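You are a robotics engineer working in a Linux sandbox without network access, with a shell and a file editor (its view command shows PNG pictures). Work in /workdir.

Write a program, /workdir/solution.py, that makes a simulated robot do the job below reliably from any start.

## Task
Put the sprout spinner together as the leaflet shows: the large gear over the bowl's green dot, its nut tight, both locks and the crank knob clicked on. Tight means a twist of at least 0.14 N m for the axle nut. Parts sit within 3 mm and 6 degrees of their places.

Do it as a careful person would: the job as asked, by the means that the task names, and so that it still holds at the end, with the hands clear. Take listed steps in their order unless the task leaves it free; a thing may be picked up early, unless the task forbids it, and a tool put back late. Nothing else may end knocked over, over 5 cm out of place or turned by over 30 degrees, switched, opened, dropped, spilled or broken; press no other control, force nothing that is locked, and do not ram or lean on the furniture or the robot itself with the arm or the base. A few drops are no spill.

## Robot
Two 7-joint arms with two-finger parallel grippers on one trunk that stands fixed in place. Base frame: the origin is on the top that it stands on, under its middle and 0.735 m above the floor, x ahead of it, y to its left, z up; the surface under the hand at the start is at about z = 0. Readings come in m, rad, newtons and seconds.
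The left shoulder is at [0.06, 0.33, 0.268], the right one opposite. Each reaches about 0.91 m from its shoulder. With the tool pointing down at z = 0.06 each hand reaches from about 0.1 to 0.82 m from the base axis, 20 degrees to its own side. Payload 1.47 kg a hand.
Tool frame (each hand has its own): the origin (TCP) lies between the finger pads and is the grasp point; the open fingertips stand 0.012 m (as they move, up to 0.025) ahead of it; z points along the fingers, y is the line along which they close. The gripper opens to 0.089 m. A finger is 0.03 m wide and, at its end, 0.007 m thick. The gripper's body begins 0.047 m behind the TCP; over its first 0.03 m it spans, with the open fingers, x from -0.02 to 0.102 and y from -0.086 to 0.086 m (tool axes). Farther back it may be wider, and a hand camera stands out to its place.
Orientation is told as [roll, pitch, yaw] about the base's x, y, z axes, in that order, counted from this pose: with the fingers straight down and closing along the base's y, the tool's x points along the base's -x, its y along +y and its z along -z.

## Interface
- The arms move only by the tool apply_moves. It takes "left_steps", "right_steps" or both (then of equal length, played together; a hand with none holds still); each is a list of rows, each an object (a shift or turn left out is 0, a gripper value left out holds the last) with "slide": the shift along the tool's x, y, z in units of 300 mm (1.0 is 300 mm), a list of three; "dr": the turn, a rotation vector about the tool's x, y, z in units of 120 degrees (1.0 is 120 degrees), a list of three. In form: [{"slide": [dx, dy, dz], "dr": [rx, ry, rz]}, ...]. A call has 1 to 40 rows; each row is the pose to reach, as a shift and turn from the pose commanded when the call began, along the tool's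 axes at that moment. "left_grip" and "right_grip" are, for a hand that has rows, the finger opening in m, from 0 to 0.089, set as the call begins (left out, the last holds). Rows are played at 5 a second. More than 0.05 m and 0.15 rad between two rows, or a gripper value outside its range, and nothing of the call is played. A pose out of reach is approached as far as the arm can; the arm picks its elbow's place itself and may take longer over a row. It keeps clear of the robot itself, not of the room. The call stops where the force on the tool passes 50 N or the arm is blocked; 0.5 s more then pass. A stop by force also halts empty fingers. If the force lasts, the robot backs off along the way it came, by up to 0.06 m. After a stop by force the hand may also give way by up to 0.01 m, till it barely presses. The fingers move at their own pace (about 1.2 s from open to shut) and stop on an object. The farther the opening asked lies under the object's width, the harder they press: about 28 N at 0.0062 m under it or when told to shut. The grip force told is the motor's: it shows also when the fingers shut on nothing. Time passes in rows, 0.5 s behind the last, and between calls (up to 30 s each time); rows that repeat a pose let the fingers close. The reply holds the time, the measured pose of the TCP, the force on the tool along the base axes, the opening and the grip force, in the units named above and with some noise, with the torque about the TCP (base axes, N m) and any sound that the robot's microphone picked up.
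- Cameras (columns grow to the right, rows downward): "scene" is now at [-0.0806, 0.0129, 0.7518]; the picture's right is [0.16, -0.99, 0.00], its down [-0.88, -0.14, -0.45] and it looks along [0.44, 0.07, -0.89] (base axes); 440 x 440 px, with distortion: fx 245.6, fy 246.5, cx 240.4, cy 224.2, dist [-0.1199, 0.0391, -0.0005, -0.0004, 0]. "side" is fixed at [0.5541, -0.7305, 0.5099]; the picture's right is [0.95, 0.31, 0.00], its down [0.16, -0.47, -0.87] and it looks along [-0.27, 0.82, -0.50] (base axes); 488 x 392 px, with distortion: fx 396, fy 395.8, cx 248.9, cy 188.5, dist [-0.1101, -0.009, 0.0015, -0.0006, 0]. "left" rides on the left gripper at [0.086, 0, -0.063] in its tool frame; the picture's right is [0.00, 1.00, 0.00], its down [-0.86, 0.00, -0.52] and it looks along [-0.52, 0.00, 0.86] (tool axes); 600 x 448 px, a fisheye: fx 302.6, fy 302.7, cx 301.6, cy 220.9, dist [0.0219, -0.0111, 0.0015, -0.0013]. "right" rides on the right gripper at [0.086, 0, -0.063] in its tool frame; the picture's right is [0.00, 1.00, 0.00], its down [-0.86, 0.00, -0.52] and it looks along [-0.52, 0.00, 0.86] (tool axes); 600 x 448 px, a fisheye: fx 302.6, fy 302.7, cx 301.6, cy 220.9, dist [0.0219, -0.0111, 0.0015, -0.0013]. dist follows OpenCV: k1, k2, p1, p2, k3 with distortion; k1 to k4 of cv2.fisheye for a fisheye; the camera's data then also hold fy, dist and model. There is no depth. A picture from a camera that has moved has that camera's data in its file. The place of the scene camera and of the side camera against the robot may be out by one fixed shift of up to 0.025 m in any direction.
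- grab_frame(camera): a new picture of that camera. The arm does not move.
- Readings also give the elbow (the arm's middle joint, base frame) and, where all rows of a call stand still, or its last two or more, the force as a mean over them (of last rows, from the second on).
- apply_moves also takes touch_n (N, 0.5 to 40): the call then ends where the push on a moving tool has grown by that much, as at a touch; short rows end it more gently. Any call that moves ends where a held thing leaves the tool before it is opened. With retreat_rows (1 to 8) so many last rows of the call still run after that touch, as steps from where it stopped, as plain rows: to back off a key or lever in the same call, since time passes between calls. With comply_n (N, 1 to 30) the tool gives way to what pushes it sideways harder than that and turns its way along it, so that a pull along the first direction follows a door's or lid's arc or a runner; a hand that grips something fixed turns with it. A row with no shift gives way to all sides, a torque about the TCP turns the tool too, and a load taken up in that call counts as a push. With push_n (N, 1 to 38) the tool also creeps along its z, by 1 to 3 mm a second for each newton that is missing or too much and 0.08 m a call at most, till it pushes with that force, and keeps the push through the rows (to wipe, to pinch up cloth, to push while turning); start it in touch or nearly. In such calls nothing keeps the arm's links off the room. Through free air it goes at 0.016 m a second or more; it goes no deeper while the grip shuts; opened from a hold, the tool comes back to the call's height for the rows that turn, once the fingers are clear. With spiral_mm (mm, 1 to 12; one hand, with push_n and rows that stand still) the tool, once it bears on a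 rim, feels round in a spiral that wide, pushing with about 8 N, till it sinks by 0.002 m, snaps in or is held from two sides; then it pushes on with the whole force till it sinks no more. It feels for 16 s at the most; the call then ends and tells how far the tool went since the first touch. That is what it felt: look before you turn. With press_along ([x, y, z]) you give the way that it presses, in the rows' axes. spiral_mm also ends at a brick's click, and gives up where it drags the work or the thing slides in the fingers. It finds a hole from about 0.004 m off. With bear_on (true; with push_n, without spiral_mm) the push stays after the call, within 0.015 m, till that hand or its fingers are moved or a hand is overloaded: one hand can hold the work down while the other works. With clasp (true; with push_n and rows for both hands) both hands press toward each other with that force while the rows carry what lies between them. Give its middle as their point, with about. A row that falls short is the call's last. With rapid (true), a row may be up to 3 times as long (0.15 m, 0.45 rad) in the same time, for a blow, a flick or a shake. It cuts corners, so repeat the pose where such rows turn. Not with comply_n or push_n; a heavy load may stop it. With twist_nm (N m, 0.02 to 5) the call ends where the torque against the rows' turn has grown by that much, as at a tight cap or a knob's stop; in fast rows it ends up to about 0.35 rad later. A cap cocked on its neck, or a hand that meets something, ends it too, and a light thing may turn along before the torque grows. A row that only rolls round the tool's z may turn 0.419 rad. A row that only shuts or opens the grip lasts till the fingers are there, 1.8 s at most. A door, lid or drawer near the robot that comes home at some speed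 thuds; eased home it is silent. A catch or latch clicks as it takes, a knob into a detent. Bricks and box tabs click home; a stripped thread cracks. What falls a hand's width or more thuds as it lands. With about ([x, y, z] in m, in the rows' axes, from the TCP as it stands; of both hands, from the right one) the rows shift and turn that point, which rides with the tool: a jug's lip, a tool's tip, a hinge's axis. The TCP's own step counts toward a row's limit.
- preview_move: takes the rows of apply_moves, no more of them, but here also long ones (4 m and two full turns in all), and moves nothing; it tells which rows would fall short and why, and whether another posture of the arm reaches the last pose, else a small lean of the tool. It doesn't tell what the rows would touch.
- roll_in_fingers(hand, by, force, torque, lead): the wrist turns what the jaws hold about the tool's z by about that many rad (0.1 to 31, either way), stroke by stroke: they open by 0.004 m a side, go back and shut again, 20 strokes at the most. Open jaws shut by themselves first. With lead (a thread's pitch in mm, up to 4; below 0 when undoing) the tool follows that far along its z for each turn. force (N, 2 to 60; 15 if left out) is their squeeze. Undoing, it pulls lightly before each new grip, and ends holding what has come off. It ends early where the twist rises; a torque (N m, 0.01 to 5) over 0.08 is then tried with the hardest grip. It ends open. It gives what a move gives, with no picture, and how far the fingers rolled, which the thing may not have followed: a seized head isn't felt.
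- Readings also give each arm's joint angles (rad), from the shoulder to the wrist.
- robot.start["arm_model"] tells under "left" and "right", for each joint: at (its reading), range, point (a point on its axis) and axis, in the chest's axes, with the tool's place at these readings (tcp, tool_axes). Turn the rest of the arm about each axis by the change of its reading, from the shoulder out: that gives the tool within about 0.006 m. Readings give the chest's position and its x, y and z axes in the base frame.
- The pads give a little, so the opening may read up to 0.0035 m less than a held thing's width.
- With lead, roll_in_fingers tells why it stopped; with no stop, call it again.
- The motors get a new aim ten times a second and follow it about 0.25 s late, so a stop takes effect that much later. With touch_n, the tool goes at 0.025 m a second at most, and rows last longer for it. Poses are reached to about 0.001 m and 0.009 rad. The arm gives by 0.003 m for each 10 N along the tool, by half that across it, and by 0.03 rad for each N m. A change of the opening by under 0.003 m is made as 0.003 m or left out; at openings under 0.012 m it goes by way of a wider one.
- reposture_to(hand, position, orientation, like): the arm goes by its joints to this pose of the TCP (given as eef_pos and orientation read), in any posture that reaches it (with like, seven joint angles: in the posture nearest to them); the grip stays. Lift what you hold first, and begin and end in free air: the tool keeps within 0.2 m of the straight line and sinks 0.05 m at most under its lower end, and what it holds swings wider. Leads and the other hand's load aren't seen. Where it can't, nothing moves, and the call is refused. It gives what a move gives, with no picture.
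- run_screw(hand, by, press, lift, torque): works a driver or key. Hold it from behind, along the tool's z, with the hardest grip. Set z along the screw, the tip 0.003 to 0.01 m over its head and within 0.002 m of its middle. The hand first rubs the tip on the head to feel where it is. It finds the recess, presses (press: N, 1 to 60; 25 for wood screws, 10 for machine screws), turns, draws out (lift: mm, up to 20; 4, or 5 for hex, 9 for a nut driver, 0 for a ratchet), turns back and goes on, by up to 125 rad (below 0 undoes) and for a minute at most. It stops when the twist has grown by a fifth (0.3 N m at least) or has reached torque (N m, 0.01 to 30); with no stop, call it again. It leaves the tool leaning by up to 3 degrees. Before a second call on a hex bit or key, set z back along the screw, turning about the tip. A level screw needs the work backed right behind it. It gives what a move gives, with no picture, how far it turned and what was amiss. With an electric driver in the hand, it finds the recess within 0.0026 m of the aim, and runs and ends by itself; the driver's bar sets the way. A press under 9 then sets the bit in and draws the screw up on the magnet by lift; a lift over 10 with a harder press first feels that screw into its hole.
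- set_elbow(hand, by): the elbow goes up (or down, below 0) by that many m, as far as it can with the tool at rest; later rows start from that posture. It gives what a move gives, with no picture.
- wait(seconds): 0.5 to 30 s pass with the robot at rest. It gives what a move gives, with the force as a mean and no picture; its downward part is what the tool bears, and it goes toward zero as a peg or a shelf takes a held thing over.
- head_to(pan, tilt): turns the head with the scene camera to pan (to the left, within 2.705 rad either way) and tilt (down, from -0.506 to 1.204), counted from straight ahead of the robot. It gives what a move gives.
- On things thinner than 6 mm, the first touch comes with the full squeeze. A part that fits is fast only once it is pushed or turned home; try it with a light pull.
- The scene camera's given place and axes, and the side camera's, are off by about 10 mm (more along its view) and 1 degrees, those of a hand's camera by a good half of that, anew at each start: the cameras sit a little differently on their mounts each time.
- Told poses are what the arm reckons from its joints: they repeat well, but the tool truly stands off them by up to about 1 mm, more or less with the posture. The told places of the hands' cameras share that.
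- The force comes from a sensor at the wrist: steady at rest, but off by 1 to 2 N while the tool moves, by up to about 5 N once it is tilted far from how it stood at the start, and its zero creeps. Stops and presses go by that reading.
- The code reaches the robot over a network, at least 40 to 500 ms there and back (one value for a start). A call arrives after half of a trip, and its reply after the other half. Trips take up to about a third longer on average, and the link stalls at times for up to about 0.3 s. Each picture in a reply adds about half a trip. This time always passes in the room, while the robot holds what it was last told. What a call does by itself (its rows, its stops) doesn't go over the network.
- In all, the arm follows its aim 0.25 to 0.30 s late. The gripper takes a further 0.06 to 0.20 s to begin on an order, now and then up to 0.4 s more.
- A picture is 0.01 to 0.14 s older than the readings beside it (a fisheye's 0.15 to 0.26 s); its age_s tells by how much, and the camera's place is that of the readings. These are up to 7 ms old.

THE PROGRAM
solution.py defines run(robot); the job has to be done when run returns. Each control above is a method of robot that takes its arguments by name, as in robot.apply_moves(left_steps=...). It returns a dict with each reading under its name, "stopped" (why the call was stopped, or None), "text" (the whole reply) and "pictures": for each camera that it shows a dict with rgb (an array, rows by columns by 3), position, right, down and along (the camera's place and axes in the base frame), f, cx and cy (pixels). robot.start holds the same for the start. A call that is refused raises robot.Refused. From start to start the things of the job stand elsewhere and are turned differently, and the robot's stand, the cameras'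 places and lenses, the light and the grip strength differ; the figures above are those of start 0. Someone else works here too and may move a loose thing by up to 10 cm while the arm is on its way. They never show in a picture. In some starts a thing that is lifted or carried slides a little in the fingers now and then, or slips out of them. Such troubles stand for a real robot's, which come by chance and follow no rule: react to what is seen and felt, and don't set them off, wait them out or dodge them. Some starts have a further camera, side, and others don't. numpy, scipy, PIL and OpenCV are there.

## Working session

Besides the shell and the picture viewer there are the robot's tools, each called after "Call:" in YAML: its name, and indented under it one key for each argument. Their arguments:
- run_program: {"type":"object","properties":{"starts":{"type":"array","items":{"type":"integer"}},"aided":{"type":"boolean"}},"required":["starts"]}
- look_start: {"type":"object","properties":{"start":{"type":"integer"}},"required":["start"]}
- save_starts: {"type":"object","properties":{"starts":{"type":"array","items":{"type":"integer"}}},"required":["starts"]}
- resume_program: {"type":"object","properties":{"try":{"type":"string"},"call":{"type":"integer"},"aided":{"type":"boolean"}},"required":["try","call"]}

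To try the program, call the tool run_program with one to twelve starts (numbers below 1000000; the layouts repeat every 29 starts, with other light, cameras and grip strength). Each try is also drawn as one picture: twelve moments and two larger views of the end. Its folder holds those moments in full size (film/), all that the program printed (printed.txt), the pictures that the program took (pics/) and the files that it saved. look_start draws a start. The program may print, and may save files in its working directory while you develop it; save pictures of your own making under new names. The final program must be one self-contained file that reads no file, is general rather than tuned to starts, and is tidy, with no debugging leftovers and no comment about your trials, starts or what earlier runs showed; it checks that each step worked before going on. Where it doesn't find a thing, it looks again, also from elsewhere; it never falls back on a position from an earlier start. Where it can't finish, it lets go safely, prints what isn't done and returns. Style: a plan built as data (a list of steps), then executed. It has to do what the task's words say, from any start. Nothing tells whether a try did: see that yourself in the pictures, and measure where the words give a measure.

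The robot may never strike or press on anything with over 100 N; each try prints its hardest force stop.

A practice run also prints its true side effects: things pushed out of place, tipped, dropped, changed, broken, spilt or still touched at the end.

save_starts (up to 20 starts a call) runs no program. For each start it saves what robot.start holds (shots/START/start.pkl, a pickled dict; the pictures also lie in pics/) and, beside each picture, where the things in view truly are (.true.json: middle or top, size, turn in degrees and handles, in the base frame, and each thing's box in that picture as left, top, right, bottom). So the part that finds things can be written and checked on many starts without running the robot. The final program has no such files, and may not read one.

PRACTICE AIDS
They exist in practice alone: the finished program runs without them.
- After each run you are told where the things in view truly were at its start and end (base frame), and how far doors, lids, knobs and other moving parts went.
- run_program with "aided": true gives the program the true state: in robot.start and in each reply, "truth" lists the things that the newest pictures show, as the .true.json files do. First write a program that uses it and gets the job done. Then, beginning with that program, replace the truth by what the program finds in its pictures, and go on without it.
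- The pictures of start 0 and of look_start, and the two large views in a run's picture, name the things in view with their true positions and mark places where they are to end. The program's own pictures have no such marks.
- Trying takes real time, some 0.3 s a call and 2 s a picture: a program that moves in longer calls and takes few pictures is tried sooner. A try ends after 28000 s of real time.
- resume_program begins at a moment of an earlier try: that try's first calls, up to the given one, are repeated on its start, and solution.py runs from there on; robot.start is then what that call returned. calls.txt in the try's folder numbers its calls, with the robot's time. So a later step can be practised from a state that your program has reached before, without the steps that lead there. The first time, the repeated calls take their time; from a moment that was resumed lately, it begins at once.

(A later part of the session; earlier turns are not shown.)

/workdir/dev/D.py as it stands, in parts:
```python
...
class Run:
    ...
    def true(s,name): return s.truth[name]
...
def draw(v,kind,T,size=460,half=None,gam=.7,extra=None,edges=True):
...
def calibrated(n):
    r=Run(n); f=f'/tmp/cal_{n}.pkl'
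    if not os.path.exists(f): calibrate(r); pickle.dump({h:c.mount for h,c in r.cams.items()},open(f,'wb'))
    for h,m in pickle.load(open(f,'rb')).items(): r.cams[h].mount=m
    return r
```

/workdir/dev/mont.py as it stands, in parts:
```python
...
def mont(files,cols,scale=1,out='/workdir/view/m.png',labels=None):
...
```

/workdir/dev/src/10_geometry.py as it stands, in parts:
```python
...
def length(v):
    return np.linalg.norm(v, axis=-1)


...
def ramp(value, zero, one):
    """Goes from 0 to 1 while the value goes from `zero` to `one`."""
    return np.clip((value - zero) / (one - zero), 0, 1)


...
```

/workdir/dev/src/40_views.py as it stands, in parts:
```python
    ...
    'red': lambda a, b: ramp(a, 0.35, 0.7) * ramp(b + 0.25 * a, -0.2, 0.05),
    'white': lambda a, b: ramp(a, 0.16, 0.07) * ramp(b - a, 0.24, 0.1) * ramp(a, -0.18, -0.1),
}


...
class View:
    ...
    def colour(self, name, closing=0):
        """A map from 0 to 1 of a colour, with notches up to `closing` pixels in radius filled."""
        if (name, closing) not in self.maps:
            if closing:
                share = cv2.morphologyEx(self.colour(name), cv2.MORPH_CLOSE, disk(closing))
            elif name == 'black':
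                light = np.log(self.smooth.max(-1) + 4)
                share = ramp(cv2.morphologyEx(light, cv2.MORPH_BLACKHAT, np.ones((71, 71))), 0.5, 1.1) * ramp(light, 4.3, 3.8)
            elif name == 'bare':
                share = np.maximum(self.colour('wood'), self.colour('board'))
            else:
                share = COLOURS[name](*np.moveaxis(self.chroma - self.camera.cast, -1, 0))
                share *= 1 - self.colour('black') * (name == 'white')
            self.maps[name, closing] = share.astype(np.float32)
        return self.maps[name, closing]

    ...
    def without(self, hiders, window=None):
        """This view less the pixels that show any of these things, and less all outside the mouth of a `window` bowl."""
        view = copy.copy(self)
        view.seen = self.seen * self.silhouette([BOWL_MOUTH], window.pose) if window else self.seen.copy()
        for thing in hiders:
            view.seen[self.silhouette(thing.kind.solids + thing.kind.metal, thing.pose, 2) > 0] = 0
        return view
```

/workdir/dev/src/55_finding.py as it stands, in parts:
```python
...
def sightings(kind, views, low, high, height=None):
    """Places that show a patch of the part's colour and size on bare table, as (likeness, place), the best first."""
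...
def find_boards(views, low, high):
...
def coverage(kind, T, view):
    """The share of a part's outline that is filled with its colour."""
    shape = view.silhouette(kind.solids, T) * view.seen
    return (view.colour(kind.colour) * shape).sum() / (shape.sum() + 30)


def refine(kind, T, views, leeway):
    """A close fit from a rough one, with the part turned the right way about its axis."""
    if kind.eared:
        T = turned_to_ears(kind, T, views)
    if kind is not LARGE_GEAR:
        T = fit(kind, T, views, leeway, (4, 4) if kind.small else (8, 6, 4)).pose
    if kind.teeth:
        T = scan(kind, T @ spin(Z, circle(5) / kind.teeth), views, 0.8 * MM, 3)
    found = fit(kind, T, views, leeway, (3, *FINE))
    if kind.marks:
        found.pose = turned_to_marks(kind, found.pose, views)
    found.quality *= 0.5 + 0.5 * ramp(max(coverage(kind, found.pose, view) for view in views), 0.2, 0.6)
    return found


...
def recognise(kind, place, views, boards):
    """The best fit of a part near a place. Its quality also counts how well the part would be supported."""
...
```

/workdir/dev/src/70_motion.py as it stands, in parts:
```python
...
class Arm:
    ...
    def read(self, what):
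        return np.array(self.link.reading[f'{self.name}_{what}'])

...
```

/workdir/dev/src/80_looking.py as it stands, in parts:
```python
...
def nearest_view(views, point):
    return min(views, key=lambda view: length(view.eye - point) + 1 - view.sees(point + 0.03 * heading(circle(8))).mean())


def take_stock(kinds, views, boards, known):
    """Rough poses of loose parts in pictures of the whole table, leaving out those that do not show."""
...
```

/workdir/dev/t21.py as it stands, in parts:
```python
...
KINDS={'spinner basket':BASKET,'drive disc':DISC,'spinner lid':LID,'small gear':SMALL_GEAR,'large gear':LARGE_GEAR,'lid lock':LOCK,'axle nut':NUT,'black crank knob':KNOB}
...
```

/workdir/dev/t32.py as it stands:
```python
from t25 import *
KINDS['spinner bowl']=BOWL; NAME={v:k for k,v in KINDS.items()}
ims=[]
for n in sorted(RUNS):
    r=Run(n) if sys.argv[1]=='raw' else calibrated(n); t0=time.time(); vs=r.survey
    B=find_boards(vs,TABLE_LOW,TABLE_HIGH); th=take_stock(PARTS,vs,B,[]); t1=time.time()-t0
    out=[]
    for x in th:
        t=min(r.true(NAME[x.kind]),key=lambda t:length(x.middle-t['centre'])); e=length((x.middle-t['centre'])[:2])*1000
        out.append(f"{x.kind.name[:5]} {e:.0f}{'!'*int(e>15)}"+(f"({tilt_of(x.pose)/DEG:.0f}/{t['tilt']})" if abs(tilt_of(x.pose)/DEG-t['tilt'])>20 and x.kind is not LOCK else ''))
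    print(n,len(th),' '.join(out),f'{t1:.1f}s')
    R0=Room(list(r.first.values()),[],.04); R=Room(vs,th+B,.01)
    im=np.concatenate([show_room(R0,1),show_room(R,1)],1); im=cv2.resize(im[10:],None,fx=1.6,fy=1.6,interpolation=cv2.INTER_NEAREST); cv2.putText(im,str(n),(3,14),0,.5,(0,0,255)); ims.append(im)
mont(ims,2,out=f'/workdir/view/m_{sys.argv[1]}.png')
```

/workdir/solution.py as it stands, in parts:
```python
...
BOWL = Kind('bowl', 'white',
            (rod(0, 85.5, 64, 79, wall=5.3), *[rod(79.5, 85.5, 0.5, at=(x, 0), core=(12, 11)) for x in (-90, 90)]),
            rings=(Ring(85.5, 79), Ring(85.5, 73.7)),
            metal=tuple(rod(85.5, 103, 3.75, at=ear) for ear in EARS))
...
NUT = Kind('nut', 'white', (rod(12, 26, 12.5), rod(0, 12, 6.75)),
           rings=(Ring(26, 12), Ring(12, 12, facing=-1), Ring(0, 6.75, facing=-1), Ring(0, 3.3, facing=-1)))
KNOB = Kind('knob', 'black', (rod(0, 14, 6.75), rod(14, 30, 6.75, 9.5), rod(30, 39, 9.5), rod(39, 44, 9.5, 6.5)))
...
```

```bash
cd /workdir/dev; python - <<'E'
p='src/40_views.py'; s=open(p).read()
s=s.replace("""    'white': lambda a, b: ramp(a, 0.16, 0.07) * ramp(b - a, 0.24, 0.1) * ramp(a, -0.18, -0.1),
""","""    'white': lambda a, b: ramp(a, 0.16, 0.07) * ramp(b - a, 0.24, 0.1) * ramp(a, -0.18, -0.1),
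    'black': lambda a, b: ramp(a - b, 0.5, 0.25) * ramp(a - b, -0.42, -0.26),
""")
s=s.replace("""            elif name == 'black':
""","""            elif name == 'dark':
""")
s=s.replace("""                share *= 1 - self.colour('black') * (name == 'white')
""","""                share *= {'white': 1 - self.colour('dark'), 'black': self.colour('dark')}.get(name, 1)
""")
open(p,'w').write(s)
p='src/55_finding.py'; s=open(p).read()
s=s.replace("""    found.quality *= 0.5 + 0.5 * ramp(max(coverage(kind, found.pose, view) for view in views), 0.2, 0.6)
""","""    found.quality *= 0.5 + 0.5 * ramp(max(coverage(kind, found.pose, view) for view in views), 0.2, 0.6)
    found.quality *= ramp(found.share_seen, 0.1, 0.6)
""")
open(p,'w').write(s)
E
sed -i 's/th=take_stock(PARTS,vs,B,\[\])/th=take_stock(PARTS,vs,B,r.w.fixtures[1:])/' t32.py
(python t32.py cal > /tmp/o1.txt 2>&1 &) ; python t25.py 2 'black crank knob' 'axle nut' 2>&1 | tail -30; sleep 20; cat /tmp/o1.txt
```

```text
17 BAD d[2.3, -2.7, 1.7] tilt 111/104 yaw 0.0  0.29
black crank knob good 39 bad 1 rms [0.729 0.605 0.544] merit [0.347 0.367 0.486] t 0.95
axle nut good 43 bad 0 rms [0.604 0.798 0.547] merit [0.418 0.481 0.541] t 0.75
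```

```bash
cd /workdir/dev; sleep 30; cat /tmp/o1.txt; python t25.py 2 'lid lock' 'small gear' 'large gear' 'spinner lid' 'drive disc' 'spinner basket' 2>&1 | tail -30; cat /tmp/o1.txt
```

```text
0 10 bowl 1 baske 1 lid 0 large 1 drive 1 small 0 lock 1 lock 1 nut 1 knob 1 7.0s
1 10 bowl 1 baske 1 lid 2 large 2 drive 3 small 3 lock 3 lock 3 nut 1 knob 1 8.7s
2 10 bowl 0 baske 2 lid 3 large 2 drive 2 small 2 lock 2 lock 0 nut 6(0/180) knob 2 6.9s
3 10 bowl 2 baske 1 lid 2 large 2 drive 3 small 2(90/44) lock 1 lock 1 nut 2 knob 196! 8.6s
4 10 bowl 1 baske 2 lid 1 large 5 drive 3 small 3 lock 2 lock 1 nut 1 knob 2 6.3s
5 10 bowl 2 baske 3 lid 2 large 2 drive 3 small 3 lock 3 lock 1 nut 2 knob 2 6.7s
6 10 bowl 0 baske 2 lid 0 large 0 drive 1 small 1 lock 1 lock 1 nut 1 knob 1 7.8s
7 10 bowl 1 baske 1 lid 1 large 2 drive 1 small 2 lock 1 lock 0 nut 2 knob 0 6.2s
9 10 bowl 1 baske 0 lid 1 large 1 drive 1 small 1 lock 2 lock 3 nut 607!(90/0) knob 2 7.7s
11 10 bowl 1 baske 1 lid 2 large 1 drive 1 small 1 lock 0 lock 1 nut 2 knob 1 6.5s
12 10 bowl 2 baske 2 lid 2 large 2 drive 3 small 1 lock 3 lock 1 nut 2 knob 2 8.3s
16 10 bowl 1 baske 1 lid 1 large 2 drive 1 small 1(176/0) lock 1 lock 2 nut 4 knob 1 8.5s
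17 10 bowl 1 baske 2 lid 1 large 1 drive 4 small 1 lock 1 lock 1 nut 1 knob 1 6.8s
22 10 bowl 1 baske 4 lid 2 large 1 drive 4 small 4 lock 1 lock 5 nut 1 knob 1123!(0/90) 7.3s
23 10 bowl 1 baske 9(180/10) lid 1 large 1 drive 1 small 1 lock 5 lock 1 nut 1 knob 567!(0/90) 6.8s
lid lock good 76 bad 0 rms [0.624 0.782 0.549] merit [0.321 0.439 0.528] t 0.75
2 BAD d[0.2, 1.1, -3.2] tilt 1/0 yaw 0.1  0.41
7 BAD d[0.9, -0.3, 0.7] tilt 29/29 yaw 3.3  0.56
7 BAD d[1.0, -0.5, 1.0] tilt 29/29 yaw 3.4  0.57
small gear good 39 bad 3 rms [0.539 0.71  0.807] merit [0.411 0.448 0.553] t 0.84
large gear good 45 bad 0 rms [0.802 0.821 0.703] merit [0.469 0.518 0.577] t 0.84
spinner lid good 45 bad 0 rms [0.72  0.712 0.497] merit [0.496 0.555 0.624] t 0.51
drive disc good 45 bad 0 rms [0.584 0.834 0.854] merit [0.504 0.544 0.607] t 0.32
spinner basket good 43 bad 0 rms [0.653 0.728 0.664] merit [0.335 0.388 0.45 ] t 0.39
0 10 bowl 1 baske 1 lid 0 large 1 drive 1 small 0 lock 1 lock 1 nut 1 knob 1 7.0s
1 10 bowl 1 baske 1 lid 2 large 2 drive 3 small 3 lock 3 lock 3 nut 1 knob 1 8.7s
2 10 bowl 0 baske 2 lid 3 large 2 drive 2 small 2 lock 2 lock 0 nut 6(0/180) knob 2 6.9s
3 10 bowl 2 baske 1 lid 2 large 2 drive 3 small 2(90/44) lock 1 lock 1 nut 2 knob 196! 8.6s
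4 10 bowl 1 baske 2 lid 1 large 5 drive 3 small 3 lock 2 lock 1 nut 1 knob 2 6.3s
5 10 bowl 2 baske 3 lid 2 large 2 drive 3 small 3 lock 3 lock 1 nut 2 knob 2 6.7s
6 10 bowl 0 baske 2 lid 0 large 0 drive 1 small 1 lock 1 lock 1 nut 1 knob 1 7.8s
7 10 bowl 1 baske 1 lid 1 large 2 drive 1 small 2 lock 1 lock 0 nut 2 knob 0 6.2s
9 10 bowl 1 baske 0 lid 1 large 1 drive 1 small 1 lock 2 lock 3 nut 607!(90/0) knob 2 7.7s
11 10 bowl 1 baske 1 lid 2 large 1 drive 1 small 1 lock 0 lock 1 nut 2 knob 1 6.5s
12 10 bowl 2 baske 2 lid 2 large 2 drive 3 small 1 lock 3 lock 1 nut 2 knob 2 8.3s
16 10 bowl 1 baske 1 lid 1 large 2 drive 1 small 1(176/0) lock 1 lock 2 nut 4 knob 1 8.5s
17 10 bowl 1 baske 2 lid 1 large 1 drive 4 small 1 lock 1 lock 1 nut 1 knob 1 6.8s
22 10 bowl 1 baske 4 lid 2 large 1 drive 4 small 4 lock 1 lock 5 nut 1 knob 1123!(0/90) 7.3s
23 10 bowl 1 baske 9(180/10) lid 1 large 1 drive 1 small 1 lock 5 lock 1 nut 1 knob 567!(0/90) 6.8s
```

```bash
cd /workdir/dev; cat > t33.py <<'E'
from t25 import *
KINDS['spinner bowl']=BOWL; NAME={v:k for k,v in KINDS.items()}
ims=[]
for n,k in ((9,NUT),(3,KNOB),(22,KNOB),(23,KNOB)):
    r=calibrated(n); vs=r.survey
    B=find_boards(vs,TABLE_LOW,TABLE_HIGH); th=take_stock(PARTS[:8],vs,B,r.w.fixtures[1:])
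    clear=[v.without(th+r.w.fixtures[1:]) for v in vs]; S=sightings(k,clear,TABLE_LOW,TABLE_HIGH)
    tp=np.array(r.true(NAME[k])[0]['centre'])
    for l,p in (S+S)[:5]+[(0,tp)]:
        v=nearest_view(clear,p); f=recognise(k,p,[v],B); ok=length((p-tp)[:2])<.02
        ims.append(draw(v,k,f.pose,200,half=60,edges=False,extra=f"{'OK '*int(ok)}{l:.2f} q{f.quality:.2f} {p[0]:.2f},{p[1]:.2f}"))
mont(ims,6)
E
python t33.py
```

```text
(no output)
```

View /workdir/view/m.png

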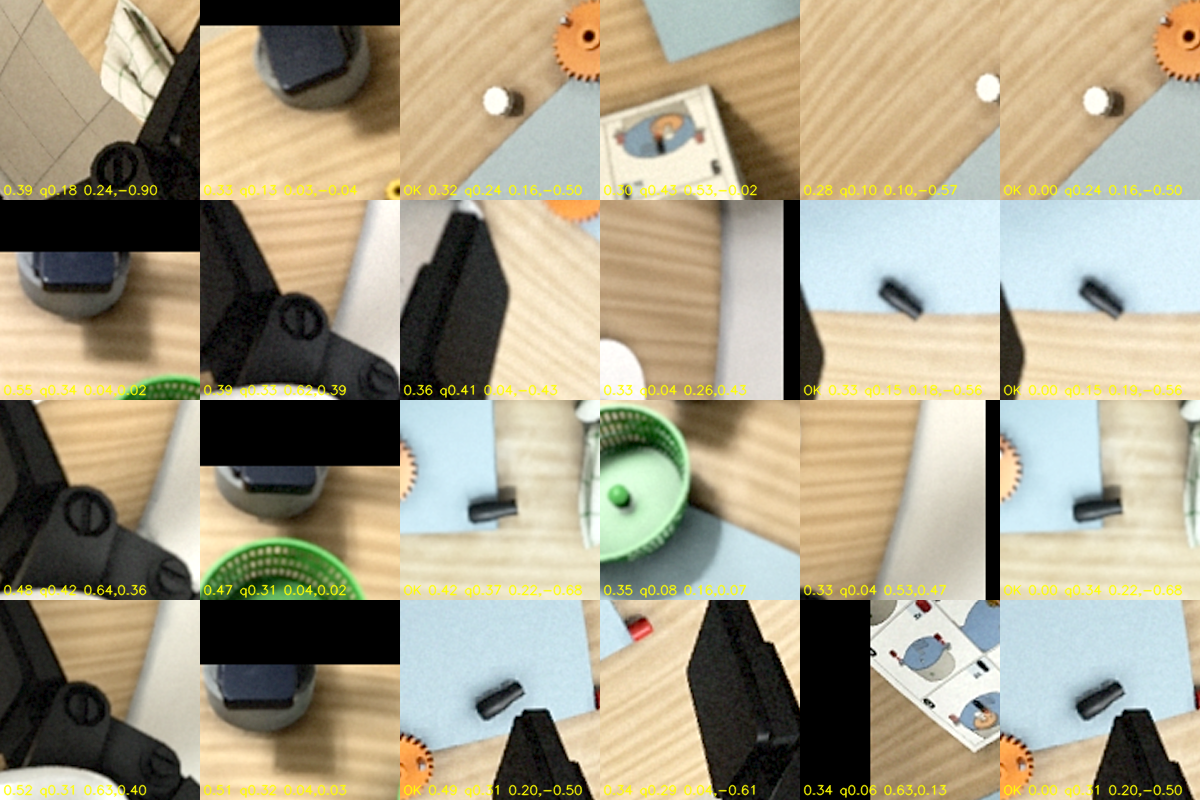

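```bash
cd /workdir/dev; cat > t35.py <<'E'
from t25 import *
ims=[]
for n,i in ((22,0),(3,4),(23,2),(9,3)):
    r=calibrated(n); v=r.survey[i]; im=bgr(v).copy()
    im=(255*(im/255.)**.6).astype(np.uint8)
    cs,_=cv2.findContours((v.seen>0).astype(np.uint8),cv2.RETR_LIST,cv2.CHAIN_APPROX_NONE); cv2.drawContours(im,cs,-1,(0,0,255),1)
    ims.append(im)
mont(ims,2)
E
python t35.py
```

```text
(no output)
```

View /workdir/view/m.png

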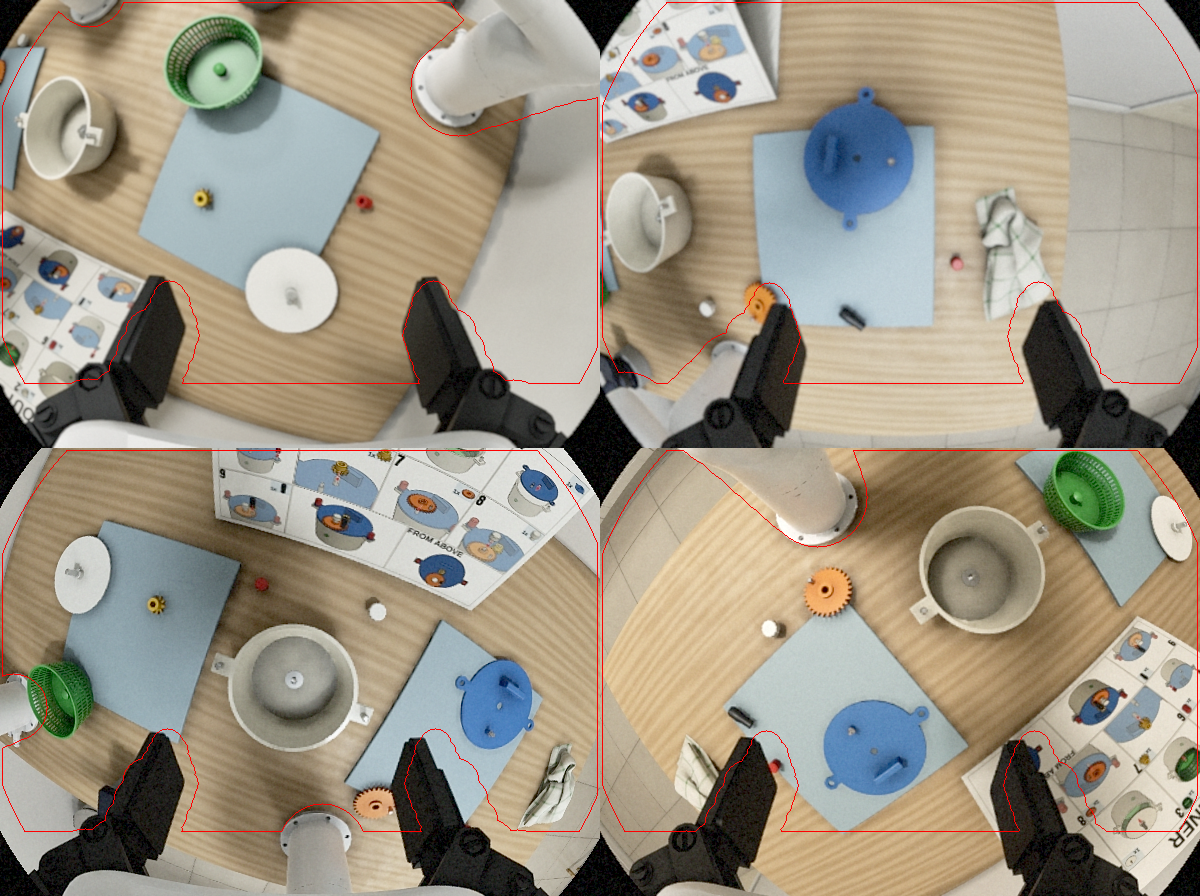

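```bash
cd /workdir/dev; wc -l e*.py xlib*.py | tail -20; cat xlib2.py; for f in e10 e11 e12 e13 e14; do echo "## $f"; cat $f.py; done
```

```text
   13 e1.py
   21 e10.py
   15 e11.py
    7 e12.py
    8 e13.py
   20 e14.py
   28 e2.py
   25 e20.py
   13 e21.py
   32 e3.py
   41 e4.py
   32 e5.py
   14 e6.py
   17 e7.py
   14 e8.py
   21 e9.py
   56 xlib.py
   34 xlib2.py
  411 total
class Y(X):
    def __init__(s, robot):
        X.__init__(s, robot); st = robot.start
        if 'arm_model' not in st: st = dict(st, arm_model=pickle.load(open('/workdir/shots/0/start.pkl', 'rb'))['arm_model'])
        s.chain = {h: Chain(st['arm_model'][h], [0, 0, .268], np.eye(3)) for h in ('left', 'right')}
        if 'left_eef_pos' not in st: s.call('wait', seconds=0.5)
    def fly(s, h, p, R, z=0.24):
        p0, Ra = s.pose(h); c = s.chain[h]
        if p0[2] < z - 0.02: s.go(h, [p0[0], p0[1], z], show=False)
        t = np.array([p[0], p[1], max(z, p[2])])
        Q = c.postures(t, R); m = np.minimum(Q - c.low, c.high - Q)
        cost = 0.5 * Q[:, 2] ** 2 + Q[:, 4] ** 2 + (np.maximum(0.3 - m, 0) ** 2).sum(1) * 10
        q = Q[cost.argmin()]
        r = s.call('reposture_to', hand=h, position=[float(v) for v in t], orientation=list(Rot.from_matrix(R @ R0).as_euler('xyz')), like=[float(v) for v in q])
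        s.show(h, r, t)
    def truth(s, *names):
        r = s.call('grab_frame', camera='scene')
        for t in r['truth']:
            if any(n in t['name'] for n in names) and 'size' in t: print('   TRUTH', t['name'], t['centre'], t['yaw'], t['tilt'], t['foot_top_z'])
    def pick(s, h, name, p, R, opening, grip=0.0):
        p = np.array(p); print('--- pick', name)
        s.fly(h, p, R)
        s.go(h, p + [0, 0, 0.05], R, grip=opening, show=False); s.snap(h, name + '_pre')
        s.go(h, p, R, step=0.015, touch_n=8); s.grip(h, grip); s.snap(h, name + '_held')
        s.go(h, p + [0, 0, 0.05], R, step=.02)
    def lower(s, h, name, p, R, above=0.03, under=0.004, touch=5):
        p = np.array(p); print('--- lower', name)
        s.fly(h, p, R); s.go(h, p + [0, 0, above], R); s.snap(h, name + '_over')
        r = s.go(h, p - [0, 0, under], R, step=0.002, hold=0, touch_n=touch); s.snap(h, name + '_touch')
        return r
    def push(s, h, n=15, force=10, **k):
        r = s.call('apply_moves', **{h + '_steps': [{}] * n}, push_n=force, **k); s.show(h, r); return r
    def leave(s, h, name, opening, up=0.06):
        s.grip(h, opening); p, R = s.pose(h); s.go(h, p + [0, 0, up], R, step=.02, show=False); s.snap(h, name + '_after')
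## e10
def run(robot):
    x = Y(robot); r = math.radians
    BL = np.array([.2931, .0731, 0]); BR = np.array([.294, .0742, 0]); Z = np.array([0, 0, 1.])
    EX = np.array([math.cos(r(-105)), math.sin(r(-105)), 0]); EY = np.cross(Z, EX)
    A = BR - 0.0478 * EY
    x.go('right', A + Z * 0.145, down(r(-15)))
    x.go('right', A + Z * 0.107, down(r(-15)), step=0.002, hold=0, touch_n=3)
    x.truth('gear'); x.snap('right', 'lgear_touch')
    x.push('right', 8, 3); x.truth('gear', 'disc')
    for k in range(2):
        q = x.call('apply_moves', right_steps=[{'dr': [0, 0, (i + 1) * 1 / 120]} for i in range(10)], push_n=3); x.show('right', q); x.truth('gear', 'disc')
    x.snap('right', 'lgear_pushed')
    x.leave('right', 'lgear', 0.088); x.truth('gear', 'disc', 'bowl')
    x.pick('right', 'nut', [0.327, -0.3765, 0.014 + 0.025], down(r(-13)), 0.04)
    x.truth('nut')
    x.lower('right', 'nut', A + Z * (0.1055 + 0.039), down(r(-15)), above=0.025, under=0.002, touch=3)
    x.truth('nut', 'bowl')
    x.push('right', 8, 3); x.truth('nut')
    for k in range(2):
        q = x.call('roll_in_fingers', hand='right', by=3.14, lead=1.0, torque=0.18); x.show('right', q); x.truth('nut', 'bowl', 'large')
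    x.snap('right', 'nut_rolled')
## e11
def run(robot):
    x = Y(robot); r = math.radians
    BL = np.array([.2931, .0731, 0]); BR = np.array([.294, .0742, 0]); Z = np.array([0, 0, 1.])
    EX = np.array([math.cos(r(-105)), math.sin(r(-105)), 0]); EY = np.cross(Z, EX)
    A = BR - 0.048 * EY
    x.pick('right', 'nut', [0.26, -0.3755, 0.014 + 0.025], down(r(-13)), 0.04)
    x.truth('nut')
    x.lower('right', 'nut', A + Z * (0.1055 + 0.039), down(r(-15)), above=0.025, under=0.002, touch=3)
    x.truth('nut', 'bowl')
    x.push('right', 8, 3); x.truth('nut')
    for k in range(2):
        q = x.call('roll_in_fingers', hand='right', by=3.14, lead=1.0, torque=0.18); x.show('right', q); x.truth('nut', 'bowl', 'large')
    x.snap('right', 'nut_rolled')
    q = x.call('roll_in_fingers', hand='right', by=25, lead=1.0, torque=0.18); x.show('right', q); x.truth('nut', 'bowl', 'large')
    x.snap('right', 'nut_rolled2')
## e12
def run(robot):
    x = Y(robot); r = math.radians
    for k in range(3):
        q = x.call('roll_in_fingers', hand='right', by=25, lead=1.0, torque=0.18); x.show('right', q); x.truth('nut', 'bowl', 'large', 'lid')
        x.snap('right', f'nut_rolled{k}')
        if q['stopped']: break
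    x.leave('right', 'nut', 0.04)
## e13
def run(robot):
    x = Y(robot); r = math.radians
    x.grip('right', 0.0)
    for k in range(26):
        a = 2 if k < 8 else 5
        q = x.call('apply_moves', right_steps=[{'dr': [0, 0, a / 120]}] * 2)
        print(k, q['right_orientation'], q['right_moment'], q['right_contact_force'], q['right_finger_gap'], [l for l in q['text'].split('\n') if 'heard' in l])
        if k % 3 == 0: x.truth('nut', 'bowl')
## e14
def run(robot):
    x = Y(robot); r = math.radians; Z = np.array([0, 0, 1.])
    up = np.array([-0.669, -0.743, 0]); c = np.array([0.2068, -0.2325, 0.0195]) + 0.008 * up
    R = rpy(0, r(-20), r(-132)); off = np.array([0.004, 0, 0.0235])
    x.pick('right', 'knob', c - R @ off, R, 0.04); x.truth('knob')
    R = rpy(0, r(-20), r(-180)); c = np.array([0.36, -0.2, 0.0195])
    x.lower('right', 'knob', c - R @ off, R, above=0.02, touch=3); x.leave('right', 'knob', 0.04); x.truth('knob')
    R = rpy(0, r(-20), 0)
    x.fly('right', c, R)
    q = x.call('grab_frame', camera='scene'); k = [t for t in q['truth'] if 'knob' in t['name']][0]; print(k)
    c = np.array([0.36, k['centre'][1] + .0005, 0.0195])
    x.pick('right', 'knob2', c - R @ off, R, 0.04); x.truth('knob')
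    P = np.array([0.2475, 0.0865, 0]) + 0.025 * np.array([math.cos(r(-121)), math.sin(r(-121)), 0])
    R = rpy(0, r(70), r(59 - 180)); c = P + Z * (0.102 + 0.030) + np.array([0.002, -0.0015, 0])
    x.lower('right', 'knob2', c - R @ off, R, above=0.025, under=0.002, touch=3); x.truth('knob', 'large')
    x.push('right', 2, 10, spiral_mm=5, press_along=list(R.T @ -Z)); x.truth('knob', 'large'); x.snap('right', 'knob_spiral')
    for f in (12, 16, 20, 25):
        x.push('right', 8, f, press_along=list(R.T @ -Z)); x.truth('knob', 'large')
    x.snap('right', 'knob_pushed')
    x.leave('right', 'knob2', 0.035); x.truth('knob', 'bowl', 'large')
```

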